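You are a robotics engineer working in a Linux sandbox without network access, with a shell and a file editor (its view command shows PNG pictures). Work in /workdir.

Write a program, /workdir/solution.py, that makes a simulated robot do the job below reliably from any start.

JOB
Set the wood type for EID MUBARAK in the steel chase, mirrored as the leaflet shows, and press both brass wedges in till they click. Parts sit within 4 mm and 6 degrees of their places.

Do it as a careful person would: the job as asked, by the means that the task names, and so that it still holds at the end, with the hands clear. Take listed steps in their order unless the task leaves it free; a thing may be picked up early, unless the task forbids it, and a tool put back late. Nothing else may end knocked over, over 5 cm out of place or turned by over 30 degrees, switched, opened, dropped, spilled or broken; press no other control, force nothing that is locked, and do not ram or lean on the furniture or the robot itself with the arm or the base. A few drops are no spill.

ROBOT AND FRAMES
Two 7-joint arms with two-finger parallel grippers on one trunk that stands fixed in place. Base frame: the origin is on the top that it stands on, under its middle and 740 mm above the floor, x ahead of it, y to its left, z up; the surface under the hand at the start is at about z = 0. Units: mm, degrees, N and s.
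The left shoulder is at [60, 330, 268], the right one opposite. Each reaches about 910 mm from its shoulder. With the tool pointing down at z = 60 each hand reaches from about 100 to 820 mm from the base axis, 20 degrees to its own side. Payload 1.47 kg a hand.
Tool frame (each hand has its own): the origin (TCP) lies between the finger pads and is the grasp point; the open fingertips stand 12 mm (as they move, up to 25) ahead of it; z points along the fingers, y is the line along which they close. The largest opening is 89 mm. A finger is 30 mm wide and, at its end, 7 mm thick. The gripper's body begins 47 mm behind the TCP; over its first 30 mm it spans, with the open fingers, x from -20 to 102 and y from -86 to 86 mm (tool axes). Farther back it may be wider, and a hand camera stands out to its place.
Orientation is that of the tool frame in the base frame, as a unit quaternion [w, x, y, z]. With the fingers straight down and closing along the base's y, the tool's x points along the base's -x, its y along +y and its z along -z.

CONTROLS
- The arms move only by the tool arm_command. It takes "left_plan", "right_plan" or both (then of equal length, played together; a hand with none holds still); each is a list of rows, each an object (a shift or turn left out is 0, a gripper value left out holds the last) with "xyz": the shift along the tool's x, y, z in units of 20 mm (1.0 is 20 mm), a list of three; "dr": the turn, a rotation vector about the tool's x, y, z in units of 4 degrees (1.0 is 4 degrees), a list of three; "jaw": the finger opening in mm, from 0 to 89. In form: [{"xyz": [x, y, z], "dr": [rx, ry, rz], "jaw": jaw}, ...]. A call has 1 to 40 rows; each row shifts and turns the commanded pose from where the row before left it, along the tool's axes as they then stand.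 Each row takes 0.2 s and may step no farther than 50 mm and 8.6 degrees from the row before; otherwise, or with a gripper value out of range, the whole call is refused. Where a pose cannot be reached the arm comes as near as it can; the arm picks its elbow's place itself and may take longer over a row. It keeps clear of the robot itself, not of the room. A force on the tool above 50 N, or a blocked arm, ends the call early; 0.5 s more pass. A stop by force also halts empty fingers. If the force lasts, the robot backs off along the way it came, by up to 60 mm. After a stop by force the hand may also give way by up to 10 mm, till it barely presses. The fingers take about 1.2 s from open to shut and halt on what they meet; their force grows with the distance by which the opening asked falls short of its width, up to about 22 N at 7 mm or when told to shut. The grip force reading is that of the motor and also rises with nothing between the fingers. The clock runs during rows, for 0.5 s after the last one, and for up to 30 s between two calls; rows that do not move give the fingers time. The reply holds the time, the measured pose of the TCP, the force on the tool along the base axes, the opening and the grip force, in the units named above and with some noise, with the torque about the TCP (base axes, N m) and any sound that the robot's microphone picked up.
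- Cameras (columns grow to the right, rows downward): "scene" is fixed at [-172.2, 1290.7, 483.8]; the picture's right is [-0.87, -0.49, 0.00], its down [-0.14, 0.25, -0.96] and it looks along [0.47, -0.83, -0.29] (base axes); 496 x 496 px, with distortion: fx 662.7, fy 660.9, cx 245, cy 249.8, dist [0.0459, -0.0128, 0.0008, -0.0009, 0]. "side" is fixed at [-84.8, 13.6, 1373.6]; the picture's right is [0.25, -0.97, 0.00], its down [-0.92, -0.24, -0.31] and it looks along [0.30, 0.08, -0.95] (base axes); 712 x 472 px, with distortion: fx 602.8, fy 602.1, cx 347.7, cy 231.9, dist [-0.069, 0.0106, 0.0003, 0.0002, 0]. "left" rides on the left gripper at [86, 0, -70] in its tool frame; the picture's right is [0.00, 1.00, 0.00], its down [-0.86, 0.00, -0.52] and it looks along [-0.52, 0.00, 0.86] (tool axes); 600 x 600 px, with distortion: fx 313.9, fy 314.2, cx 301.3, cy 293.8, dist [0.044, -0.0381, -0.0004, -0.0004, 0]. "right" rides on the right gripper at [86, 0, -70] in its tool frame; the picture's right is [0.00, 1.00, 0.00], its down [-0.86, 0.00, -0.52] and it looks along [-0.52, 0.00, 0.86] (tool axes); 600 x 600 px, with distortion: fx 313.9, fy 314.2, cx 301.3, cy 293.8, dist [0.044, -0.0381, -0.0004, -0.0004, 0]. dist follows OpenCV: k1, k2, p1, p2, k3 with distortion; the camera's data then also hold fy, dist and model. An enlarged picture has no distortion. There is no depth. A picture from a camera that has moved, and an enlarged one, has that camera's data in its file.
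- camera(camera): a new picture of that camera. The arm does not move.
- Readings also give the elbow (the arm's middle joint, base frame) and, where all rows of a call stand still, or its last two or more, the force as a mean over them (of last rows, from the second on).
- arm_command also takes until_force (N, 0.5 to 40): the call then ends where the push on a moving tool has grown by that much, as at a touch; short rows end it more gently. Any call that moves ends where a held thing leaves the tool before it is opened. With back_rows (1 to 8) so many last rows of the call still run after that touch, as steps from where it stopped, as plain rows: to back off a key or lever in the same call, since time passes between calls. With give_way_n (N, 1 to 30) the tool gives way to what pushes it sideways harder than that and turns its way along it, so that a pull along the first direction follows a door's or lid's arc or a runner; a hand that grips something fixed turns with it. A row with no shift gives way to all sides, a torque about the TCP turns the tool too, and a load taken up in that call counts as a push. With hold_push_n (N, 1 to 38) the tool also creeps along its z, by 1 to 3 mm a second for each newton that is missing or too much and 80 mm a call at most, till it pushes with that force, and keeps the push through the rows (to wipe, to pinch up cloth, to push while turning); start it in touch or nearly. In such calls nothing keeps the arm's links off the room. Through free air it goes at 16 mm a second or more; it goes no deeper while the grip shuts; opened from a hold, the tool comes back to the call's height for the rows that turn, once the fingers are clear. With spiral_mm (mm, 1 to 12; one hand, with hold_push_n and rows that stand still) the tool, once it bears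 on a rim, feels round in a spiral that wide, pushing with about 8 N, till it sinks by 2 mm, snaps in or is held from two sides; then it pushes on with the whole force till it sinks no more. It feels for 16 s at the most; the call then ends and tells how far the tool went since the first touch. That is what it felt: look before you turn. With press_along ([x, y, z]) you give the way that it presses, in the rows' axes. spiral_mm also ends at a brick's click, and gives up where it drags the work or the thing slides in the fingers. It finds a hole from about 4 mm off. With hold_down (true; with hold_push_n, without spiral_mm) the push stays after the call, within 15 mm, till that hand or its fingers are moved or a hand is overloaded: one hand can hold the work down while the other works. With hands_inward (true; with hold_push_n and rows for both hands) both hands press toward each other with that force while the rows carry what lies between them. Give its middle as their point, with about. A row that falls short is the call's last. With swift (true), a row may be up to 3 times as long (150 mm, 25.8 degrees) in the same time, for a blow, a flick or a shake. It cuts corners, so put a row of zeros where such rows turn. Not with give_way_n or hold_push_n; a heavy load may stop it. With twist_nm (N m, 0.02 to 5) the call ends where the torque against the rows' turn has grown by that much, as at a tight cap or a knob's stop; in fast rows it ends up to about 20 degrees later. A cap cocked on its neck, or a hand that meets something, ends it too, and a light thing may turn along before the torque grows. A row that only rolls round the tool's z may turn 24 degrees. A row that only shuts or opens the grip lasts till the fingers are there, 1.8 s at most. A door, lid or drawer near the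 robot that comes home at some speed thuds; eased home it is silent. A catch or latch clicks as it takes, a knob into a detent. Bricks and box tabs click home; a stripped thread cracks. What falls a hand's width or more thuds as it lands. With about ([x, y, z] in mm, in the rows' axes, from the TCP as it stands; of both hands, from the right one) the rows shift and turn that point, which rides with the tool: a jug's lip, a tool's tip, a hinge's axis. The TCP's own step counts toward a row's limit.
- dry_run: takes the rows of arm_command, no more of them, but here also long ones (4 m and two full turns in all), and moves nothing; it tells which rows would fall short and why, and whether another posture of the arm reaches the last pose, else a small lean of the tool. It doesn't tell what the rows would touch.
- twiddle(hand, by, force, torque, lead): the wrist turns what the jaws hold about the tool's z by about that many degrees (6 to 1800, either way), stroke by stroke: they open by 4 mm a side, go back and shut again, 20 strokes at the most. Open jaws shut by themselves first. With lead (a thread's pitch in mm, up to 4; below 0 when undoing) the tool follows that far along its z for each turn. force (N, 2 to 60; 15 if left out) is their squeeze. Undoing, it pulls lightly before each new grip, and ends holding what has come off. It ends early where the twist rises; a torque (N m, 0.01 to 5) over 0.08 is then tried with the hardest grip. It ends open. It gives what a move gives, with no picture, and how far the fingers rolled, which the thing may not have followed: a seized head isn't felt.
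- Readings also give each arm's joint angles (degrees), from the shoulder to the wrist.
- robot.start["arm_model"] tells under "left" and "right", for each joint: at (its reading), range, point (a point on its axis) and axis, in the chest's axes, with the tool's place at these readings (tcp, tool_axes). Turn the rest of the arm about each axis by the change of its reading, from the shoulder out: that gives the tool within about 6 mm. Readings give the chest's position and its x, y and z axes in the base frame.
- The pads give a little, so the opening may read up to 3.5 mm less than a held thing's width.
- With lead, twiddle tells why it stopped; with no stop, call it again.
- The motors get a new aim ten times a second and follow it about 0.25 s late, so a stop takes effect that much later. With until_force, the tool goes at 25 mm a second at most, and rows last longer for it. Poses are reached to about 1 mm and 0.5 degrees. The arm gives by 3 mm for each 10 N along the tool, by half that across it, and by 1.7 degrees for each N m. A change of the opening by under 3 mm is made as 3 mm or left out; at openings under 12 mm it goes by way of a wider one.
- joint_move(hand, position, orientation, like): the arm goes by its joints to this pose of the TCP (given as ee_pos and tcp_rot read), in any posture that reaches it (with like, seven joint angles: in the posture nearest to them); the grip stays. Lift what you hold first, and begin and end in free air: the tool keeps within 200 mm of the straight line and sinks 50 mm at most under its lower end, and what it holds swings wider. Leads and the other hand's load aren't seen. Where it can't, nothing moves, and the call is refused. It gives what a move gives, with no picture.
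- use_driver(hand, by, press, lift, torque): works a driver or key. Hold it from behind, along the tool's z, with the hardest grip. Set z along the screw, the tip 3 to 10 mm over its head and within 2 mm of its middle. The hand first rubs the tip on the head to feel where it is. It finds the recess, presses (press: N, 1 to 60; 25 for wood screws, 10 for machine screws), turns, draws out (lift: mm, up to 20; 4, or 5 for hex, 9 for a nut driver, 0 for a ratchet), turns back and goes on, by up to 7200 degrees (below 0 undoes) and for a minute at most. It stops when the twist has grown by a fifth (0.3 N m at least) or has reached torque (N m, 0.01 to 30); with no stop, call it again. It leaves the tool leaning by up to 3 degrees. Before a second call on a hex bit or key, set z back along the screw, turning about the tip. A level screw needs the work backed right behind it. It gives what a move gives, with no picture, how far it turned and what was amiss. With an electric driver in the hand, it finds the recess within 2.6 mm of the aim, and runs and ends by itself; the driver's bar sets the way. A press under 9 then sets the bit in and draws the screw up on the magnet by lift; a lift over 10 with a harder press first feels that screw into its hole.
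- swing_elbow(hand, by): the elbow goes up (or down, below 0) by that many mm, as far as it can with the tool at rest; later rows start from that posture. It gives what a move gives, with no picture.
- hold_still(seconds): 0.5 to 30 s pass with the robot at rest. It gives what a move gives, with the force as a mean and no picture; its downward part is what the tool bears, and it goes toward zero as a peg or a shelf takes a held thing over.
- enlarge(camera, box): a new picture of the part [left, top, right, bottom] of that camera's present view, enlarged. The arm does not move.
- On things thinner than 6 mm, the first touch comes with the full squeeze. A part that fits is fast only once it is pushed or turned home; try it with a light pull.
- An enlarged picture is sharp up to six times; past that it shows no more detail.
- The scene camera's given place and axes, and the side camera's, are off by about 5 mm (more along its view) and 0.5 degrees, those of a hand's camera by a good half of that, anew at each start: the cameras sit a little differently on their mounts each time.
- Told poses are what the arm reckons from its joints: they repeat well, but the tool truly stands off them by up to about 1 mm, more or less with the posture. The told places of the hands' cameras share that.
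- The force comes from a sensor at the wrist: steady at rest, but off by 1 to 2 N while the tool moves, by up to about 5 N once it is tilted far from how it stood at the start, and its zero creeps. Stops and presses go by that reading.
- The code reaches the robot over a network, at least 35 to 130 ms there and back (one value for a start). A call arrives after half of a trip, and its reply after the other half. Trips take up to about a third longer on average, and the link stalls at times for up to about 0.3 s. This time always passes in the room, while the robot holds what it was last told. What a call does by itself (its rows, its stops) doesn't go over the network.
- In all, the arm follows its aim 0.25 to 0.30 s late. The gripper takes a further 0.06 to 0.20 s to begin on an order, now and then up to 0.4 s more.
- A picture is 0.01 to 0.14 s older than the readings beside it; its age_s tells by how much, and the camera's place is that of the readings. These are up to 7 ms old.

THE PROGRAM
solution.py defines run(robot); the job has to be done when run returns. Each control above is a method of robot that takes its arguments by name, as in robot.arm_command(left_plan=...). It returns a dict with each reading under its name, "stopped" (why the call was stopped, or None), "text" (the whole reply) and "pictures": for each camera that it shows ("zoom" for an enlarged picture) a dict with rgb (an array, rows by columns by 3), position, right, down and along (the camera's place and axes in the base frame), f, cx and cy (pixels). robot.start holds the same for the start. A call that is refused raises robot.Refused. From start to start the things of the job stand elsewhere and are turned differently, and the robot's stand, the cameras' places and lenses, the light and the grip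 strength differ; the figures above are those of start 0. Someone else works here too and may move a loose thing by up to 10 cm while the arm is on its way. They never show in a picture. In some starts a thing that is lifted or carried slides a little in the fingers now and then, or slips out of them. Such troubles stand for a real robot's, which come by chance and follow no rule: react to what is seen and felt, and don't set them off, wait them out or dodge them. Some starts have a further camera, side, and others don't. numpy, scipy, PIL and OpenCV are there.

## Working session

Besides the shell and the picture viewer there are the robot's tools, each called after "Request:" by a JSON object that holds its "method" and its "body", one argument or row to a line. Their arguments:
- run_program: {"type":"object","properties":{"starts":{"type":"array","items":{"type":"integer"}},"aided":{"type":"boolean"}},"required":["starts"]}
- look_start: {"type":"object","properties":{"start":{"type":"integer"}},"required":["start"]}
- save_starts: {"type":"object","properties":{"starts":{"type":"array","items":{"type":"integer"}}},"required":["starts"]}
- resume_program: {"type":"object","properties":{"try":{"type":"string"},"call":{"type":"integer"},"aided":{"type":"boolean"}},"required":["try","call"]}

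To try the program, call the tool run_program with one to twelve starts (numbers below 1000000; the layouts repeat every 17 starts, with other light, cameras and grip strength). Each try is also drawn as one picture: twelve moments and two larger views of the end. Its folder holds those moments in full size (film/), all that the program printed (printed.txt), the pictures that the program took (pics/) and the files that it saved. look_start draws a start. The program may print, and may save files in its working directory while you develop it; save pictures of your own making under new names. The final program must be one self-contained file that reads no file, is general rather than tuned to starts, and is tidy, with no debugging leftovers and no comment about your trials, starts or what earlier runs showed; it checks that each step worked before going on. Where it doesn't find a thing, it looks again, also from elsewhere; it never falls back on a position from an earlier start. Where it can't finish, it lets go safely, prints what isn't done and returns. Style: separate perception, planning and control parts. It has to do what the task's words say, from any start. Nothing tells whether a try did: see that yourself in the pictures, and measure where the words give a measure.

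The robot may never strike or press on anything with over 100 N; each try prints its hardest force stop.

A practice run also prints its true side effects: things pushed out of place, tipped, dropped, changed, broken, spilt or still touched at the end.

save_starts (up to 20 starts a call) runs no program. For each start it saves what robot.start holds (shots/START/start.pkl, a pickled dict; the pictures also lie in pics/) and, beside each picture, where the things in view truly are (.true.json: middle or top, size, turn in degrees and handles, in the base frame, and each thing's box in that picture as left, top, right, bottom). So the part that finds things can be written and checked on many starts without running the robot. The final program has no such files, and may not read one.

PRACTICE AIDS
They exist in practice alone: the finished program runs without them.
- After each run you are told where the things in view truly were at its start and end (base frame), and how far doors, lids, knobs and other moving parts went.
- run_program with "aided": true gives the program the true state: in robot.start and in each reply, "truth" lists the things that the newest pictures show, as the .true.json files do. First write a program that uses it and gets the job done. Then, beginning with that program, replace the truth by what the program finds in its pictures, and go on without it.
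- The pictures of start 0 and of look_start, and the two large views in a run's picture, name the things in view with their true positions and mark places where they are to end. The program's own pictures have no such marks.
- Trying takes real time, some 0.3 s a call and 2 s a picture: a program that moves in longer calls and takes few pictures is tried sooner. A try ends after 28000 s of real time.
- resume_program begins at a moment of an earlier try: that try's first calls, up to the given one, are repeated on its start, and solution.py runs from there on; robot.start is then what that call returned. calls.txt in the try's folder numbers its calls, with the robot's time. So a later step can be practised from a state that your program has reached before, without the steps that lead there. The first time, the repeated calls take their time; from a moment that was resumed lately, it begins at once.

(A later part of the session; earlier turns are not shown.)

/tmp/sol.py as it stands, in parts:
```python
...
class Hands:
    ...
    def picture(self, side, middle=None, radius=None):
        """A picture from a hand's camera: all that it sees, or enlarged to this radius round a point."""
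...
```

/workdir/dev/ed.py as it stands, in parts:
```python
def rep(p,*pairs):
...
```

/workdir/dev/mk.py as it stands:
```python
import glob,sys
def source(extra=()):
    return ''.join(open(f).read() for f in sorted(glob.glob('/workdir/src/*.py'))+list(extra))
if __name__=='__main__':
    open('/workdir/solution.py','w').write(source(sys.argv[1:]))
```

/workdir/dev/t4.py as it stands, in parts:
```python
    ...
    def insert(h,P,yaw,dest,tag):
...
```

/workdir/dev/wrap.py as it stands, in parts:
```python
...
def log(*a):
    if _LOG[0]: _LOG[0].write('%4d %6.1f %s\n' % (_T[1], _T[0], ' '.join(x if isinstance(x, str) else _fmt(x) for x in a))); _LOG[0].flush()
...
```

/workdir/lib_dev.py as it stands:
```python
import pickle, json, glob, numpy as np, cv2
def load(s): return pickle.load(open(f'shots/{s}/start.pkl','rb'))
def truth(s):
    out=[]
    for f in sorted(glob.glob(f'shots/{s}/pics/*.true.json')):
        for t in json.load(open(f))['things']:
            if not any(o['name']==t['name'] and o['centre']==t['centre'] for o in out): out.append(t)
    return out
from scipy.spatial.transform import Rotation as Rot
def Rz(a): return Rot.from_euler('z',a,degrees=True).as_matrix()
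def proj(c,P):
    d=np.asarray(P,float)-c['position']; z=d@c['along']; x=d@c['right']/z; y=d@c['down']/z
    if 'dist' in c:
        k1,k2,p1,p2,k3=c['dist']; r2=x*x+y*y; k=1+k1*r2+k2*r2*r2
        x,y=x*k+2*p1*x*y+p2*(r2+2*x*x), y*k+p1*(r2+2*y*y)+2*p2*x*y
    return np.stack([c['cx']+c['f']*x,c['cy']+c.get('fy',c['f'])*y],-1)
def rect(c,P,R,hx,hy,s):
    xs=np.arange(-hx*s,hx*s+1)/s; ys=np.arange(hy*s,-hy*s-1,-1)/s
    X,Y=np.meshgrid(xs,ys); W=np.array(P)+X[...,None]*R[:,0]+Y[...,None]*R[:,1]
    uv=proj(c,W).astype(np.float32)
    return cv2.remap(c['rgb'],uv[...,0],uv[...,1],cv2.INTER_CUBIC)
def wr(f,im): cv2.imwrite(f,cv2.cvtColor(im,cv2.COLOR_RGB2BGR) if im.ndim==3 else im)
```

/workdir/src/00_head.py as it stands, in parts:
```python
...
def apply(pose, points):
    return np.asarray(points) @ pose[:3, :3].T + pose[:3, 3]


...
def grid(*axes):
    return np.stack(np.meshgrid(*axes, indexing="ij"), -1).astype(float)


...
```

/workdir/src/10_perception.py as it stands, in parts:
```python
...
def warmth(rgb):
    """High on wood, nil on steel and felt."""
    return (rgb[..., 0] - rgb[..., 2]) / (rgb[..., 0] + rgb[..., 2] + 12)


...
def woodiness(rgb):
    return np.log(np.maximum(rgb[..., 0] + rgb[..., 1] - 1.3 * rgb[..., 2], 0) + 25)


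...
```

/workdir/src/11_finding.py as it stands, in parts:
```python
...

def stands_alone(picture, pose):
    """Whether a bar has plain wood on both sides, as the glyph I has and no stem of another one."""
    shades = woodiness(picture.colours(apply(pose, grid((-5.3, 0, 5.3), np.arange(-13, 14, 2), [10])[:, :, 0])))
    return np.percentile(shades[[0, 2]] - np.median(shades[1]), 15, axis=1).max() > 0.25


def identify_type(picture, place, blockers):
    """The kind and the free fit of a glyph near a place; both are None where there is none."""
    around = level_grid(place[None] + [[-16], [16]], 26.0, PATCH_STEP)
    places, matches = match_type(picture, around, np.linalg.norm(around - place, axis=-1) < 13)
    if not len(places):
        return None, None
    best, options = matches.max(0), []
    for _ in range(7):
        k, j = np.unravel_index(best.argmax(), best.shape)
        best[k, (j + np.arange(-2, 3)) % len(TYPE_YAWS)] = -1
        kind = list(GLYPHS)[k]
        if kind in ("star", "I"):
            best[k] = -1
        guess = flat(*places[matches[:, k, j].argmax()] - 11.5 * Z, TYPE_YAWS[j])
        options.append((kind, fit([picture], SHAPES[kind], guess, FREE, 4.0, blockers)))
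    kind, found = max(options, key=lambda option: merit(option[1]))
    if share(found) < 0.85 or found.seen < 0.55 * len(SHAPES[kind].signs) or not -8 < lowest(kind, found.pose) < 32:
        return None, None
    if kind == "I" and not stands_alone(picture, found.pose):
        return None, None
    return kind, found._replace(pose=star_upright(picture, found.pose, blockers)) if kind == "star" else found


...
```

View /tmp/a.png

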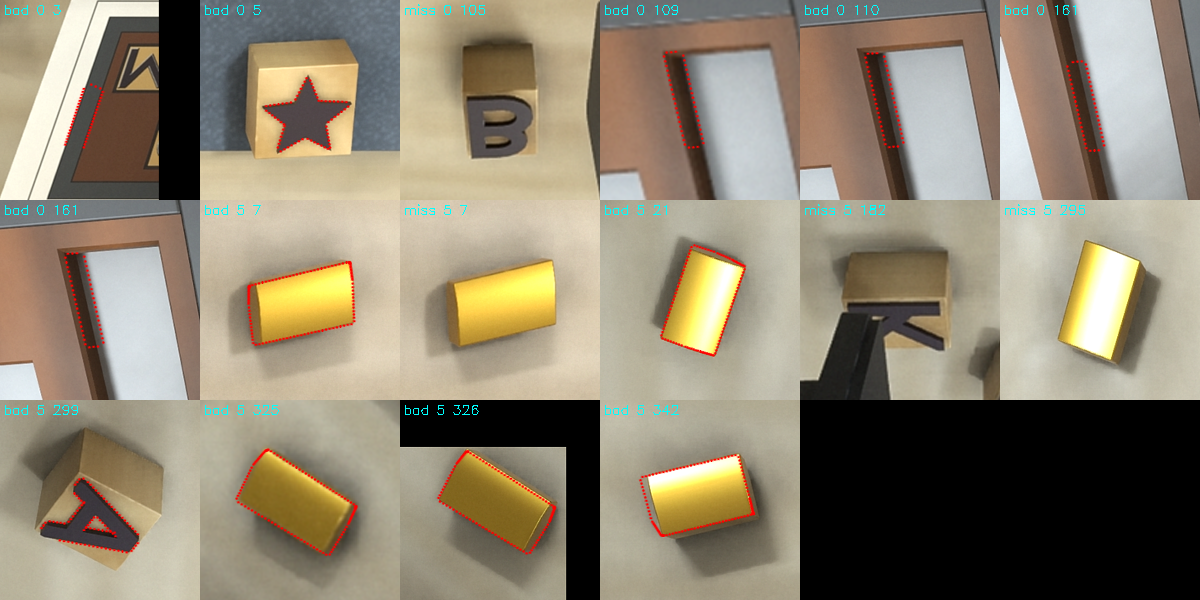

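```bash
cd /workdir && cat dev/e8.py && cat dev/ed.py && cat dev/wrap.py && sed -n 1,200p dev/mock.py | cut -c1-170
```

```text
from data import *
import collections
ims=[];labs=[]; C=collections.Counter(); LEAF=pk('dev/leafs.pkl'); t0=time.time()
for run,L,skip in RUNS:
    T=[(kind_of(t['name']),tpose(t),t['tilt']) for t in truth(L) if kind_of(t['name']) in HALF]; eyes=[]
    for P in pictures(run):
        if any(np.abs(P.pose-e[0]).max()<12 and np.abs(P.centre-e[1]).max()<100 for e in eyes) or 20<P.open<36: continue
        eyes.append((P.pose,P.centre)); P=fl(P); sc=Scene(); sc.leaflet=LEAF[L]; sc.chase=[tpose(t) for t in truth(L) if kind_of(t['name'])=='chase'][0]
        mask=sc.well_seen(P,MAST_BALLS,62); sc.take_in(P,mask); sc.take_in(P,mask)
        for q in sc.parts:
            k,p,tilt=min(T,key=lambda t:distance(t[1],q.pose)); d=distance(p,q.pose); a=min(angle_between(p@turn(Z,z),q.pose) for z in((0,180) if k in('I','wedge') else(0,)))
            if q.kind in skip and d>6: continue
            ok=k==q.kind and d<5.5 and (a<5 or tilt not in(0,90) and abs(np.degrees(np.arccos(q.pose[2,2]))-tilt)<5 or not q.sure); C['ok' if ok else 'bad',q.kind=='wedge',q.sure]+=1
            if not ok: print(L,P.n,'BAD',q.kind,q.sure,k,'%.1f %.0f'%(d,a),(q.pose-p)[:3,3],tilt); ims.append(crop(P,q.pose,[(SHAPES[q.kind],q.pose,(255,0,0))])); labs.append('bad %d %d'%(L,P.n))
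        for k,p,tilt in T:
            if mask[cells_of(p[:3,3])] and P.pixel_size(p[:3,3])<SHARP and not(k in skip and P.n>33) and all(distance(p,q.pose)>15 for q in sc.parts):
                C['miss',k=='wedge']+=1; print(L,P.n,'miss',k,'px %.2f'%P.pixel_size(p[:3,3]),'ang %.0f'%np.degrees(np.arccos(-unit(p[:3,3]-P.eye)[2]))); ims.append(crop(P,p,[])); labs.append('miss %d %d'%(L,P.n))
print(C,time.time()-t0)
if ims: wr('/tmp/a.png',tile(ims[:24],6,200,labs))
def rep(p,*pairs):
    p='/workdir/src/'+p if '/' not in p else p; s=open(p).read()
    for a,b in zip(pairs[::2],pairs[1::2]):
        if isinstance(a,tuple):
            i=s.index(a[0]); j=s.index(a[1],i+1) if a[1] else len(s); s=s[:i]+b+s[j:]
        else:
            assert s.count(a)==1,(s.count(a),a); s=s.replace(a,b)
    open(p,'w').write(s)


# ---------------- development wrapper ----------------
import pickle as _pickle, time as _time, traceback as _tb, zlib as _zlib, os as _os
_LOG = [None]; _T = [0.0, 0]
def _show(p): return '(%.1f %.1f %.1f yaw %.1f tilt %.1f)' % (*p[:3, 3], yaw_of(p), np.degrees(np.arccos(np.clip(p[2, 2], -1, 1))))
def _fmt(a):
    if isinstance(a, Part): return '%s%s%s' % (a.kind, '' if a.sure else '?', _show(a.pose))
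    if isinstance(a, Step): return 'Step(%.1f %s %s final=%s g=%s open %.0f goal %s)' % (a.cost, a.side, a.key[1], a.final, np.round(a.grasp.pose[:3, 3], 1), a.grasp.opening, _show(a.goal))
    if isinstance(a, Slot): return 'slot:' + a.kind
    if isinstance(a, Picture): return 'pic'
    if isinstance(a, np.ndarray):
        if a.shape == (4, 4): return _show(a)
        return str(np.round(a, 1).tolist()) if a.size <= 7 else 'arr%s' % (a.shape,)
    if isinstance(a, (list, tuple)): return '[%s]' % ' '.join(map(_fmt, a)) if len(a) <= 4 else 'list%d' % len(a)
    if callable(a): return 'fn'
    if isinstance(a, float): return '%.2f' % a
    return str(a)[:90]
def log(*a):
    if _LOG[0]: _LOG[0].write('%4d %6.1f %s\n' % (_T[1], _T[0], ' '.join(x if isinstance(x, str) else _fmt(x) for x in a))); _LOG[0].flush()
_depth = [0]
def _trace(cls, name, before=False):
    f = getattr(cls, name)
    def g(self, *a, **k):
        if before: log('  ' * _depth[0] + '> ' + name, *a)
        t = _time.process_time(); _depth[0] += 1
        try: r = f(self, *a, **k)
        finally: _depth[0] -= 1
        log('  ' * _depth[0] + '< ' + name, *a, '=>', r, '[%.1fs]' % (_time.process_time() - t), _show(self.chase) if name == 'follow_chase' and r else '')
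        return r
    setattr(cls, name, g)
for _n in ('fill', 'press', 'take_step', 'survey', 'study_wedge', 'search', 'put_aside', 'check', 'find'):
    if hasattr(Job, _n): _trace(Job, _n, True)
for _c, _ns in ((Job, ('pick', 'put', 'travel', 'carry', 'sits', 'find_leaflet')), (Planner, ('next_step', 'pressing')), (Hands, ('calibrate',)),
                (Scene, ('follow_chase', 'follow_part', 'identify', 'find_taper', 'follow_held', 'misfit'))):
    for _n in _ns:
        if hasattr(_c, _n): _trace(_c, _n)
class _Recorder:
    def __init__(s, robot, out):
        s._r, s._f = robot, out and open(out, 'wb'); s.start, s.Refused = robot.start, robot.Refused
        s._save(('start', {}, robot.start))
    def _save(s, item):
        if s._f: _pickle.dump(_zlib.compress(_pickle.dumps(item), 1), s._f); s._f.flush()
    def __getattr__(s, name):
        def call(**k):
            try: r = getattr(s._r, name)(**k)
            except s.Refused as e:
                log('    REFUSED', name, str(e)[:300]); s._save((name, k, str(e))); raise
            _T[0] = r.get('t', _T[0]); _T[1] += 1; s._save((name, k, r))
            side = k.get('hand') or ('left' if 'left_plan' in k else 'right')
            if name in ('arm_command', 'joint_move'):
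                rows = k.get(side + '_plan', [])
                log('      .', name[:3], side, 'n=%d' % len(rows), 'jaw=%s' % rows[0]['jaw'] if rows and 'jaw' in rows[0] else '', str(r[side + '_ee_pos']), 'o=%s' % r[side + '_opening'],
                    'F', str(r[side + '_contact_force']), 'q', str([round(x) for x in r[side + '_joint angles']]), 'STOP ' + str(r['stopped'])[:110] if r.get('stopped') else '', 'HEARD ' + str(r['heard']) if r.get('heard') else '')
            elif name == 'dry_run':
                if any('short' in x for x in r): log('      . dry', r['text'][:400])
            else: log('      .', name, str(k))
            return r
        return call
_run = run
def run(robot, out='rec.pkl', logname='log.txt'):
    _LOG[0] = open(logname, 'w'); _T[:] = 0.0, 0; t = _time.time()
    try: _run(_Recorder(robot, out))
    except Exception:
        log(_tb.format_exc()); print(_tb.format_exc()[-700:])
    print('sim %.0f s, real %.0f s, %d calls' % (_T[0], _time.time() - t, _T[1]))
import sys,pickle,time,os; sys.path[:0]=['/workdir','/workdir/dev']
import mk
_f='/tmp/solw%d.py'%os.getpid(); open(_f,'w').write(mk.source(['/workdir/dev/wrap.py'])); sys.path.insert(0,'/tmp')
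solw=__import__('solw%d'%os.getpid()); globals().update({k:v for k,v in vars(solw).items() if not k.startswith('__')})
from lib_dev import load,truth,wr
np.set_printoptions(suppress=True,precision=2,linewidth=200)
def kind_of(n):
    w=n.split()
    return 'wedge' if 'wedge' in n else 'chase' if 'chase' in n else 'board' if 'board' in n else 'leaflet' if 'leaflet' in n else w[1].upper() if w[0]=='letter' else w[0
def tpose(t):
    k=kind_of(t['name']); c=t['centre']
    if k in('chase','board'): return flat(c[0],c[1],0,t['yaw']+90*(k=='board' and t['size'][0]<t['size'][1]))
    if k=='wedge':
        p=flat(c[0],c[1],0,t['yaw'])@turn(Y,-t['tilt'])
    else: p=flat(c[0],c[1],0,t['yaw'])@turn(Y,t['tilt'])
    return shift(z=max(t['foot_top_z'][0],0)-lowest(k,p))@p
TEX={}
for k,o in GLYPHS.items():
    c=np.zeros((400,400),np.uint8); cv2.fillPoly(c,[np.int32((np.array(p)[:,::-1]+20)*10*16) for p in o],1,shift=4); TEX[k]=c
from scipy.spatial import ConvexHull
WPL=np.unique(np.round(ConvexHull(WEDGE_CORNERS).equations,5),axis=0)
def box_planes(c,h): return np.array([(*(s*np.eye(3)[k]),-(s*c[k]+h[k])) for k in range(3) for s in(1,-1)])
class Refused(Exception): pass
class Mock:
    Refused=Refused
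    def __init__(s,layout,seed=0,slip=0,moves=0):
        s.rng=np.random.default_rng(seed+layout*1000); st=load(layout); s.st=st; s.slip,s.moves=slip,moves
        s.arms={h:Arm(st,h) for h in SIDES}; s.q={h:np.array(st[h+'_joint angles']) for h in SIDES}; s.open={h:88.8 for h in SIDES}
        s.aim={h:s.arms[h].forward(s.q[h])[0] for h in SIDES}; s.t=0; s.held={}; s.events=[]; s.snapped=[]
        T=truth(layout); s.parts=[Part(kind_of(t['name']),tpose(t)) for t in T if kind_of(t['name']) in HALF]
        s.chase=[tpose(t) for t in T if kind_of(t['name'])=='chase'][0]; s.boards=[tpose(t) for t in T if kind_of(t['name'])=='board']
        s.leaflet=pickle.load(open('/workdir/dev/leafs.pkl','rb'))[layout]
        for p in s.parts:
            if not s.floor(p)>lowest(p.kind,p.pose)-3: p.pose=shift(z=-lowest(p.kind,p.pose))@p.pose
        for k in HALF:
            while [p.kind for p in s.parts].count(k)<[x.kind for x in SLOTS].count(k):
                p=Part(k,flat(0,0,7.5,0)@turn(Y,-90) if k=='wedge' else flat(0,0,11.5,0)); s.parts.append(p); s.throw(p,s.chase[:3,3],400); s.events.append('made up '+k)
        s.told={h:inverse(s.aim[h])@Picture.told_pose(st['pictures'][h]) for h in SIDES}
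        s.mount={h:shift(*s.rng.normal(0,2.2,3))@s.told[h]@turn(s.rng.normal(0,.17,3),1) for h in SIDES}
        s.start=dict(st); s.start['pictures']=dict(st['pictures']); 
        for h in SIDES: s.start['pictures'][h]=s.render(h)
    def throw(s,p,near,r,up=None):
        for _ in range(500):
            x=np.r_[near[:2]+s.rng.uniform(-r,r,2),0]
            l=apply(inverse(s.leaflet),x)
            if np.linalg.norm(x[:2]-near[:2])<r and l[1]<-35 and x[0]>130 and min(np.linalg.norm(x[:2]-a.shoulder[:2]) for a in s.arms.values())>110 and all(box_distance(
        R=turn(Z,s.rng.uniform(-180,180))@(level(p.pose,upper_axis(p.pose) if up is None else up))
        p.pose=shift(*x)@R; p.pose=shift(z=-lowest(p.kind,p.pose))@p.pose
    def boxes(s,without=None):
        return [body(p.kind,p.pose) for p in s.parts if p is not without and p not in [x[0] for x in s.held.values()]]+[Box(b@shift(z=4),BOARD_HALF) for b in s.boards]+[B
    def floor(s,p):
        pts=apply(p.pose,WEDGE_CORNERS) if p.kind=='wedge' else corners(body(p.kind,p.pose)); pts=pts[pts[:,2]<pts[:,2].min()+4]
        l=apply(inverse(s.chase),pts); f=0
        if (np.abs(l[:,:2])<CHASE_HALF[:2]).all(1).any():
            f=15
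            for L in LINES:
                if (np.abs(l[:,0])<L.half_length+1.2).all() and (np.abs(l[:,1]-L.y)<18.8).all(): f=5+1.4*(p.kind=='wedge' and p not in s.snapped)
        for b in s.boards:
            if (np.abs(apply(inverse(b),pts)[:,:2])<BOARD_HALF[:2]).all(1).any(): f=max(f,8)
        for o in s.parts:
            if o is not p and (box_distance(body(o.kind,o.pose),pts*(1,1,0)+o.pose[2,3]*Z)<-.9).any() and o.pose[2,3]<p.pose[2,3]-2: f=max(f,corners(body(o.kind,o.pose))[
        return f
    def render(s,h,box=None):
        d=dict(s.st['pictures'][h]); tool=s.arms[h].forward(s.q[h])[0]; T=tool@s.told[h]; C=tool@s.mount[h]
        d.update(position=T[:3,3],right=T[:3,0],down=T[:3,1],along=T[:3,2])
        if box is not None:
            k=600/(box[2]-box[0]); d.update(f=d['f']*k,cx=(d['cx']-box[0]+.5)*k-.5,cy=(d['cy']-box[1]+.5)*k-.5); d.pop('dist',0); d.pop('fy',0)
        d['rgb']=np.zeros((600,600,3),np.uint8); P=Picture(d,C)
        uv=grid(np.arange(600),np.arange(600))[...,::-1]; xy=(uv-P.centre)/P.focal
        if 'dist' in d:
            x0=xy
            for _ in range(3): r2=np.sum(xy**2,-1,keepdims=True); xy=x0/(1+r2*(P.dist[0]+P.dist[1]*r2))
        D=(np.dstack([xy,np.ones((600,600))])@C[:3,:3].T).astype(np.float32); e=C[:3,3]
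        zb=np.where(D[...,2]<-1e-3,-e[2]/np.minimum(D[...,2],-1e-3),1e5); W=e+D*zb[...,None]
        img=np.array([165,150,115.],np.float32)*(1+.03*np.sin(W[...,0]/4))[...,None]; img[apply(inverse(s.leaflet),W)[...,1]>130]=140
        def roi(pose,half):
            c=corners(Box(pose,half))
            if ((c-e)@C[:3,2]).max()<5: return None
            if ((c-e)@C[:3,2]).min()<5: return np.s_[:,:]
            u=P.project(c); a=np.maximum(u.min(0)-12,0).astype(int); b=np.minimum(u.max(0)+12,600).astype(int)
            return np.s_[a[1]:b[1],a[0]:b[0]] if (b>a).all() else None
        def solid(pose,planes,r,col,mask=None):
            if r is None: return
            o=apply(inverse(pose),e); dd=D[r]@pose[:3,:3]; den=dd@planes[:,:3].T; t=-(planes[:,:3]@o+planes[:,3])/np.where(np.abs(den)<1e-9,1e-9,den)
            tin=np.where(den<0,t,-1e9); k=tin.argmax(-1); tin=tin.max(-1); hit=(tin<np.where(den>=0,t,1e9).min(-1))&(tin>1)&(tin<zb[r])
            L=o+dd*tin[...,None]
            if mask is not None: hit&=mask(L)
            sh=.72+.28*(planes[:,:3]@pose[:3,:3].T@unit(np.array([.2,.15,1])))
            c=col(L[hit]) if callable(col) else np.array(col)
            img[r][hit]=c*sh[k[hit]][:,None]; zb[r][hit]=tin[hit]
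        def bx(pose,c,h,col,mask=None): solid(pose,box_planes(np.array(c),np.array(h)),roi(pose@shift(*c),np.array(h)),col,mask)
        for b in s.boards: bx(b,(0,0,4),BOARD_HALF,(72,84,98))
        steel,bed=(85,88,90),(105,70,48); c=s.chase; bx(c,(0,0,2.5),(130,68,2.5),(100,105,112))
        for g in(1,-1):
            bx(c,(0,g*62.15,7.5),(130,5.85,7.5),steel); bx(c,(g*124.3,0,7.5),(5.7,68,7.5),steel); bx(c,(0,g*51.3,7.5),(118.6,5.2,7.5),bed)
            for L in LINES: bx(c,(g*(118.6+L.half_length+.5)/2,L.y,7.5),((118.6-L.half_length-.5)/2,18.2,7.5),bed)
        bx(c,(0,0,7.5),(118.6,9.9,7.5),bed)
        def paper(L):
            v=np.ones(len(L))
            for a,b,c_,d_,sh in LEAFLET_PRINT: v[(L[:,0]>a)&(L[:,0]<b)&(L[:,2]>c_)&(L[:,2]<d_)]=sh
            return v[:,None]*np.array([215,215,208])
        bx(s.leaflet@turn(X,-30),(0,1,155),(210,1,155),paper)
        for p in s.parts:
            r=roi(p.pose,HALF[p.kind])
            if p.kind=='wedge': solid(p.pose,WPL,r,(150,115,22)); continue
            solid(p.pose,box_planes(-Z,HALF[p.kind]-Z),r,(160,130,80))
            for z in(9.9,10.4,11,11.5): solid(p.pose,box_planes(Z*z,HALF[p.kind]*(1,1,.001)),r,(35,32,32),lambda L:TEX[p.kind][tuple(np.clip((L[...,k]+20)*10,0,399).astyp
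        o=s.open[h]; tip=tip_reach(o)
        for g in(1,-1): bx(tool,(0,g*(o/2+3.5),tip-20),(15,3.5,20),(25,25,25)); bx(tool,(0,g*(o/2+20),tip-45),(10,10,22),(20,20,20))
        bx(tool,(0,0,-100),(20,55,52),(130,130,130))
        d['rgb']=np.clip(cv2.GaussianBlur(img,(0,0),.8)+s.rng.normal(0,2,img.shape),0,255).astype(np.uint8); return d
    def reply(s,**k):
        r={'t':s.t,'stopped':None,'text':''}
        for h in SIDES:
            T=s.arms[h].forward(s.q[h])[0]; r.update({h+'_ee_pos':np.round(T[:3,3],1).tolist(),h+'_tcp_rot':np.roll(Rotation.from_matrix(T[:3,:3]).as_quat(),1).tolist(),h
        r.update(k); return r
    def event(s,*a): s.events.append(' '.join(map(str,a))); log('!!!! MOCK',*map(str,a))
    def place(s,h,q):
        s.q[h]=q; T=s.arms[h].forward(q)[0]; o=SIDES[1-SIDES.index(h)]
        if h in s.held: p,rel=s.held[h]; p.pose=T@rel
        ob=np.vstack([s.arms[o].column,s.arms[o].balls(s.q[o]),placed_balls(s.arms[o].forward(s.q[o])[0],BODY_BALLS),MAST_BALLS])
        sp=Space(s.arms[h],[(b,0) for b,_ in backdrop(s.leaflet)],s.boxes(),ob,s.open[h])
        a,b=sp.hand_slack(T[None])[0],sp.arm_slack(q)
        return min(a+1.8,b+15)
    def poses(s,h,rows):
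        T=s.aim[h]
        for r in rows:
            x,d=np.array(r.get('xyz',(0,0,0)))*20.,np.array(r.get('dr',(0,0,0)))*4.
            if np.linalg.norm(x)>50.01 or np.linalg.norm(d)>8.61: raise Refused('row too long')
            T=T@shift(*x)@turn(d,1); yield T
    def dry_run(s,**k):
        (n,rows),=k.items(); h=n[:-5]
        return {'text':''} if s.arms[h].follow(s.q[h][None],list(s.poses(h,rows)))[1][0] else {h+' hand would fall short':1,'text':'short'}
    def jaw(s,h,o):
        T=s.arms[h].forward(s.q[h])[0]; s.t+=abs(o-s.open[h])/70
        if h in s.held:
            if o>s.open[h]:
                p,_=s.held.pop(h); up=upper_axis(p.pose); p.pose=shift(*p.pose[:3,3])@level(p.pose,up); p.pose=shift(z=s.floor(p)-lowest(p.kind,p.pose))@p.pose; s.open[h]
            return
        if o<s.open[h]:
            for p in s.parts:
                rel=inverse(T)@p.pose; k=np.abs(rel[1,:3]).argmax(); w=2*HALF[p.kind][k]
                if abs(rel[0,3])<22 and abs(rel[1,3])<s.open[h]/2 and -8<rel[2,3]<tip_reach(w)+14 and o<w:
                    log('     mock grip',p.kind,'off',rel[1,3],'angle',float(np.degrees(np.arccos(min(1,abs(rel[1,k]))))))
                    ax=rel[:3,k]*np.sign(rel[1,k]); hinge=unit(np.cross(ax,Y)); rel=shift(rel[0,3],0,rel[2,3])@turn(hinge,swing(hinge,ax,Y))@pose_of(axes=rel[:3,:3])
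                    s.held[h]=(p,rel); s.open[h]=w-.5; s.will=s.rng.random()<s.slip; return
        s.open[h]=o
    def trouble(s,h):
        if h in s.held and s.will and s.held[h][0].pose[2,3]>40 and s.rng.random()<.15:
            p,rel=s.held[h]; s.will=False
            if s.rng.random()<.5: s.held[h]=(p,shift(s.rng.normal(0,2),0,2.5)@shift(*rel[:3,3])@turn(Y,s.rng.normal(0,5))@pose_of(axes=rel[:3,:3])); s.event('slid',p.kind
            else: del s.held[h]; s.open[h]-=9; s.throw(p,p.pose[:3,3],120,[Z,Z,X,-Y,-Z][s.rng.integers(5)]); s.event('dropped',p.kind,upper_axis(p.pose))
        if s.moves and s.rng.random()<.004:
            c=[p for p in s.parts if not s.floor(p) in(5,6.4) and p not in [x[0] for x in s.held.values()]]
            if c: p=c[s.rng.integers(len(c))]; s.throw(p,p.pose[:3,3],100); s.moves-=1; s.event('moved',p.kind)
    def arm_command(s,until_force=None,**k):
        (n,rows),=k.items(); h=n[:-5]; worst=99; stop=None; heard=None
        if not 1<=len(rows)<=40: raise Refused('rows')
        for r,T in zip(rows,list(s.poses(h,rows))):
            if 'jaw' in r: s.jaw(h,r['jaw'])
            s.t+=max(.2,distance(T,s.aim[h])/25 if until_force else 0)
            for T in between(s.aim[h],T,1 if until_force else 15):
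                way,ok=s.arms[h].follow(s.q[h][None],[T]); q0=s.q[h]
                if not ok[0]: s.event('IK short',h); stop='short'; break
                w=s.place(h,way[0,0]); down=T[2,3]<s.aim[h][2,3]-.01
                if s.open[h]<3:
                    for p in s.parts:
                        if p.kind=='wedge' and box_distance(body('wedge',p.pose),placed_balls(T,finger_balls(0))[:,:3]).min()<-1:
                            w=99
                            if p not in s.snapped: s.snapped.append(p); heard='a snap'; p.pose=shift(z=-1.4)@p.pose
                            else: stop='force'
                if until_force and down and h in s.held and lowest(s.held[h][0].kind,s.held[h][0].pose)<s.floor(s.held[h][0])-1.5: stop='force'
                if stop: s.place(h,q0); break
                worst=min(worst,w); s.aim[h]=T
            if stop: break
            s.trouble(h)
        if worst<0 and not s.open[h]<3: s.event('CLASH row',h,round(worst,1))
        s.t+=.6; return s.reply(stopped=stop,heard=heard)
    def joint_move(s,hand,position,orientation,like):
        h=hand; T=pose_of(position,Rotation.from_quat(np.roll(orientation,-1)).as_matrix()); way,ok=s.arms[h].follow(np.array([like]),[T,T])
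        if not ok[0]: raise Refused('unreachable')
        q0,q1=s.q[h],way[0,-1]; worst=min(s.place(h,q0+(q1-q0)*a) for a in np.linspace(0,1,int(np.abs(q1-q0).max()/4)+2)); s.aim[h]=T; s.t+=np.abs(q1-q0).max()/46+1
        if worst<0: s.event('CLASH joint',h,round(worst,1))
        s.trouble(h); return s.reply()
    def camera(s,camera): s.t+=.1; s.npic+=1; return dict(stopped=None,text='',pictures={camera:s.render(camera) if camera in SIDES else s.st['pictures'][camera]})
    def enlarge(s,camera,box): s.t+=.1; s.npic+=1; return dict(stopped=None,text='',pictures={'zoom':s.render(camera,box)})
    npic=0
    def verdict(s):
        sc=Scene(); sc.chase=s.chase; n=0
        for sl in SLOTS: n+=any(p.kind==sl.kind and np.linalg.norm(sc.misfit(p,sl)[0])<4 and sc.misfit(p,sl)[1]<6 for p in s.parts)
        return '%d/14 set, %d snapped, %d pics; %s'%(n,len(s.snapped),s.npic,'; '.join(s.events))
if __name__=='__main__':
    os.makedirs('/tmp/mock',exist_ok=True)
    o=dict(a.split('=') for a in sys.argv[1:] if '=' in a)
    for L in [int(a) for a in sys.argv[1:] if '=' not in a]:
        m=Mock(L,int(o.get('seed',0)),float(o.get('slip',0)),int(o.get('moves',0))); print('== layout',L); run(m,'/tmp/mock/rec%d.pkl'%L if 'rec' in o else None,'/tmp/moc
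```

```bash
cd /workdir && cat > /tmp/e.py <<'EOF'
import sys; sys.path.insert(0,'/workdir/dev')
from ed import rep
rep('11_finding.py',('def stands_alone','def identify_type'),'''def stands_alone(picture, pose):
    """Whether a bar is of ink, with plain wood beside it and nothing like it beyond its ends: so the
    glyph I differs from the stem of another glyph and from a shadow."""
    colours = picture.colours(apply(pose, grid((-5.3, 0, 5.3), np.arange(-13, 14, 2), [10])[:, :, 0]))
    beyond = picture.colours(apply(pose, grid((-20, 20), (-1, 0, 1), [11.5])[:, :, 0][..., [1, 0, 2]])).mean(1)
    ink, sides = np.median(colours[1], 0), colours[[0, 2]]
    wood = np.percentile(woodiness(sides) - woodiness(ink), 15, axis=1) > 0.25
    warmer = np.median(warmth(sides), 1) - warmth(ink) > 0.08
    ends = np.linalg.norm(np.log((beyond + 10) / (ink + 10)), axis=1) > 0.2
    return (wood & warmer).any() and ends.all()


''')
EOF
python3 /tmp/e.py && OMP_NUM_THREADS=1 python3 dev/e8.py | cut -c1-150; python3 dev/mk.py dev/wrap.py
```

```text
0 5 BAD star True star 10.1 0 [ 5.63  2.42 -7.98] 0
0 105 miss B px 0.48 ang 50
5 7 BAD wedge False wedge 16.7 75 [-1.29 -4.84 15.9 ] 90
5 7 miss wedge px 0.28 ang 17
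5 21 BAD wedge False wedge 7.9 115 [0.44 0.81 7.84] 90
5 182 miss K px 0.50 ang 52
5 295 miss wedge px 0.30 ang 13
5 299 BAD A True A 8.8 0 [ 1.56 -3.58  7.93] 0
5 325 BAD wedge False wedge 7.5 72 [-1.72  1.51  7.13] 90
5 326 BAD wedge False wedge 7.9 77 [-1.52  1.9   7.56] 90
5 342 BAD wedge False wedge 6.0 105 [2.01 0.29 5.65] 90
Counter({('ok', False, True): 97, ('ok', True, False): 15, ('ok', True, True): 14, ('bad', True, False): 5, ('bad', False, True): 2, ('miss', False): 
```

Request:
{"method": "run_program", "body": {
  "starts": [0,2,3,5]
}}

```text
start 0: the program ran to its end; ended at 855 s after 709 calls; force stops 0; side effects: none; picture: runs/012_start0/film.png
truly, at the start (base frame, mm): steel type chase middle [264.0, 226.0, 8.0], turned 4.0 degrees; crescent type block middle [524.0, -71.0, 12.0], turned 82.0 degrees; letter e type block middle [131.0, 420.0, 12.0], turned 150.0 degrees; letter i type block middle [335.0, -202.0, 12.0], turned 22.0 degrees; letter d type block middle [315.0, 347.0, 20.0], turned -38.0 degrees; star type block middle [458.0, 395.0, 20.0], turned 93.0 degrees; letter m type block middle [406.0, -23.0, 20.0], turned -110.0 degrees; letter u type block middle [518.0, 507.0, 12.0], turned -161.0 degrees; letter b type block middle [279.0, 84.0, 12.0], turned 96.0 degrees; letter a type block middle [468.0, 93.0, 12.0], turned 140.0 degrees; letter r type block middle [444.0, 181.0, 12.0], turned -58.0 degrees; letter a type block middle [425.0, -93.0, 20.0], turned 131.0 degrees; letter k type block middle [293.0, 388.0, 20.0], turned -5.0 degrees; brass wedge middle [341.0, 527.0, 8.0], turned 80.0 degrees; brass wedge middle [458.0, 256.0, 8.0], turned 166.0 degrees; type board middle [347.0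, -40.0, 4.0], turned -91.0 degrees
truly, at the end (base frame, mm): steel type chase middle [264.0, 226.0, 8.0], turned 4.0 degrees; crescent type block middle [317.0, 257.0, 17.0], turned 4.0 degrees; letter e type block middle [291.0, 256.0, 17.0], turned 4.0 degrees; letter i type block middle [273.0, 254.0, 17.0], turned 4.0 degrees; letter d type block middle [254.0, 253.0, 17.0], turned 4.0 degrees; star type block middle [224.0, 250.0, 17.0], turned 5.0 degrees; letter m type block middle [406.0, -23.0, 20.0], turned -110.0 degrees; letter u type block middle [518.0, 507.0, 12.0], turned -161.0 degrees; letter b type block middle [279.0, 84.0, 12.0], turned 96.0 degrees; letter a type block middle [468.0, 93.0, 12.0], turned 140.0 degrees; letter r type block middle [444.0, 181.0, 12.0], turned -58.0 degrees; letter a type block middle [426.0, -94.0, 20.0], turned 131.0 degrees; letter k type block middle [293.0, 388.0, 20.0], turned -5.0 degrees; brass wedge middle [224.0, 1.0, 18.0], turned 3.0 degrees; brass wedge middle [199.0, 249.0, 15.0], turned 4.0 degrees; type board middle [348.0, -40.0, 4.0], turned -91.0 degrees
truly, parts that move: light switch rocker turns from -7 (shut) to 7 (open) degrees: 7 at the start, 7 to 7 on the way, 7 at the end
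Not finished, as the wedge could not be set (not set: wedge, M, U, B, A, R, A, K, wedge; wedges that clicked: 0 of 2).
sim 855 s, real 1459 s, 694 calls

start 2: the program ran to its end; ended at 489 s after 351 calls; force stops 0; side effects: none; picture: runs/012_start2/film.png
truly, at the start (base frame, mm): steel type chase middle [379.0, -12.0, 8.0], turned -103.0 degrees; crescent type block middle [170.0, -296.0, 12.0], turned -76.0 degrees; letter e type block middle [330.0, 194.0, 20.0], turned -152.0 degrees; letter i type block middle [179.0, -78.0, 12.0], turned -151.0 degrees; letter d type block middle [179.0, 144.0, 12.0], turned -167.0 degrees; star type block middle [513.0, 326.0, 12.0], turned 72.0 degrees; letter m type block middle [222.0, 21.0, 12.0], turned 71.0 degrees; letter u type block middle [148.0, 254.0, 12.0], turned -50.0 degrees; letter b type block middle [241.0, -39.0, 12.0], turned 68.0 degrees; letter a type block middle [495.0, -264.0, 16.0], turned -29.0 degrees; letter r type block middle [565.0, 249.0, 12.0], turned -156.0 degrees; letter a type block middle [126.0, -19.0, 12.0], turned -42.0 degrees; letter k type block middle [463.0, 253.0, 20.0], turned 109.0 degrees; brass wedge middle [227.0, 242.0, 16.0], turned -51.0 degrees; brass wedge middle [273.0, -310.0, 16.0], turned 166.0 degrees; type board middle [350.0, -253.0, 4.0], turned -87.0 degrees
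truly, at the end (base frame, mm): steel type chase middle [379.0, -12.0, 8.0], turned -103.0 degrees; crescent type block middle [393.0, -72.0, 17.0], turned -103.0 degrees; letter e type block middle [400.0, -46.0, 17.0], turned -103.0 degrees; letter i type block middle [403.0, -29.0, 17.0], turned 77.0 degrees; letter d type block middle [408.0, -10.0, 17.0], turned -102.0 degrees; star type block middle [415.0, 20.0, 17.0], turned -103.0 degrees; letter m type block middle [222.0, 21.0, 12.0], turned 71.0 degrees; letter u type block middle [148.0, 254.0, 12.0], turned -50.0 degrees; letter b type block middle [241.0, -39.0, 12.0], turned 68.0 degrees; letter a type block middle [495.0, -264.0, 16.0], turned -29.0 degrees; letter r type block middle [565.0, 249.0, 12.0], turned -156.0 degrees; letter a type block middle [126.0, -19.0, 12.0], turned -42.0 degrees; letter k type block middle [463.0, 253.0, 20.0], turned 109.0 degrees; brass wedge middle [257.0, 112.0, 8.0], turned -86.0 degrees; brass wedge middle [273.0, -309.0, 16.0], turned 166.0 degrees; type board middle [345.0, 218.0, 4.0], turned -90.0 degrees
Not finished, as the wedge could not be set (not set: wedge, M, U, B, A, R, A, K, wedge; wedges that clicked: 0 of 2).
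sim 489 s, real 814 s, 322 calls

start 3: the program ran to its end; ended at 557 s after 396 calls; force stops 0; side effects: none; picture: runs/012_start3/film.png
truly, at the start (base frame, mm): steel type chase middle [330.0, 1.0, 8.0], turned -88.0 degrees; crescent type block middle [185.0, 8.0, 12.0], turned 84.0 degrees; letter e type block middle [429.0, 318.0, 20.0], turned 48.0 degrees; letter i type block middle [468.0, -187.0, 12.0], turned 176.0 degrees; letter d type block middle [150.0, 79.0, 12.0], turned 171.0 degrees; star type block middle [207.0, 133.0, 12.0], turned 124.0 degrees; letter m type block middle [376.0, -372.0, 12.0], turned -25.0 degrees; letter u type block middle [135.0, 266.0, 12.0], turned 58.0 degrees; letter b type block middle [380.0, -293.0, 20.0], turned -42.0 degrees; letter a type block middle [281.0, -199.0, 20.0], turned -38.0 degrees; letter r type block middle [439.0, 89.0, 12.0], turned -173.0 degrees; letter a type block middle [306.0, -292.0, 20.0], turned 84.0 degrees; letter k type block middle [452.0, 262.0, 20.0], turned -167.0 degrees; brass wedge middle [212.0, -62.0, 8.0], turned 21.0 degrees; brass wedge middle [459.0, -53.0, 8.0], turned -93.0 degrees; type leaflet middle [619.0, -10.0, 133.0], turned -90.0 degrees
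truly, at the end (base frame, mm): steel type chase middle [330.0, 1.0, 8.0], turned -88.0 degrees; crescent type block middle [360.0, -54.0, 17.0], turned -88.0 degrees; letter e type block middle [360.0, -27.0, 17.0], turned -88.0 degrees; letter i type block middle [359.0, -9.0, 17.0], turned -88.0 degrees; letter d type block middle [358.0, 10.0, 17.0], turned -88.0 degrees; star type block middle [357.0, 40.0, 17.0], turned -88.0 degrees; letter m type block middle [305.0, -91.0, 17.0], turned -88.0 degrees; letter u type block middle [304.0, -60.0, 17.0], turned -88.0 degrees; letter b type block middle [304.0, -34.0, 17.0], turned -88.0 degrees; letter a type block middle [302.0, -7.0, 17.0], turned -88.0 degrees; letter r type block middle [301.0, 21.0, 17.0], turned -88.0 degrees; letter a type block middle [301.0, 49.0, 17.0], turned -89.0 degrees; letter k type block middle [300.0, 78.0, 17.0], turned -89.0 degrees; brass wedge middle [299.0, 101.0, 17.0], turned -88.0 degrees; brass wedge middle [356.0, 65.0, 15.0], turned 92.0 degrees; type board middle [343.0, 261.0, 4.0], turned -91.0 degrees
Not finished, as the wedge could not be set (not set: wedge; wedges that clicked: 1 of 2).
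sim 557 s, real 904 s, 396 calls

start 5: the program ran to its end; ended at 607 s after 457 calls; force stops 0; side effects: none; picture: runs/012_start5/film.png
truly, at the start (base frame, mm): steel type chase middle [199.0, 143.0, 8.0], turned -88.0 degrees; crescent type block middle [324.0, -44.0, 20.0], turned 74.0 degrees; letter e type block middle [353.0, 120.0, 12.0], turned 90.0 degrees; letter i type block middle [150.0, -173.0, 12.0], turned -113.0 degrees; letter d type block middle [383.0, 323.0, 20.0], turned 14.0 degrees; star type block middle [375.0, 444.0, 18.0], turned 56.0 degrees; letter m type block middle [139.0, -38.0, 12.0], turned -147.0 degrees; letter u type block middle [84.0, 442.0, 12.0], turned 39.0 degrees; letter b type block middle [377.0, -197.0, 12.0], turned 15.0 degrees; letter a type block middle [397.0, 59.0, 12.0], turned 57.0 degrees; letter r type block middle [318.0, 243.0, 12.0], turned -11.0 degrees; letter a type block middle [193.0, -100.0, 20.0], turned 109.0 degrees; letter k type block middle [365.0, 187.0, 12.0], turned -87.0 degrees; brass wedge middle [303.0, 492.0, 8.0], turned 160.0 degrees; brass wedge middle [328.0, 34.0, 8.0], turned -168.0 degrees; type board middle [295.0, -88.0, 4.0], turned -90.0 degrees
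truly, at the end (base frame, mm): steel type chase middle [199.0, 143.0, 8.0], turned -88.0 degrees; crescent type block middle [229.0, 89.0, 17.0], turned -88.0 degrees; letter e type block middle [228.0, 115.0, 17.0], turned -88.0 degrees; letter i type block middle [227.0, 133.0, 17.0], turned 92.0 degrees; letter d type block middle [227.0, 152.0, 17.0], turned -88.0 degrees; star type block middle [225.0, 182.0, 17.0], turned -88.0 degrees; letter m type block middle [175.0, 50.0, 17.0], turned -88.0 degrees; letter u type block middle [174.0, 82.0, 17.0], turned -88.0 degrees; letter b type block middle [173.0, 108.0, 17.0], turned -88.0 degrees; letter a type block middle [172.0, 135.0, 17.0], turned -87.0 degrees; letter r type block middle [170.0, 163.0, 17.0], turned -87.0 degrees; letter a type block middle [169.0, 190.0, 17.0], turned -88.0 degrees; letter k type block middle [168.0, 220.0, 17.0], turned -88.0 degrees; brass wedge middle [167.0, 243.0, 15.0], turned -88.0 degrees; brass wedge middle [225.0, 207.0, 15.0], turned 92.0 degrees; type board middle [295.0, 368.0, 4.0], turned -90.0 degrees
Done: the type is set and both wedges have clicked.
sim 607 s, real 1063 s, 438 calls
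```

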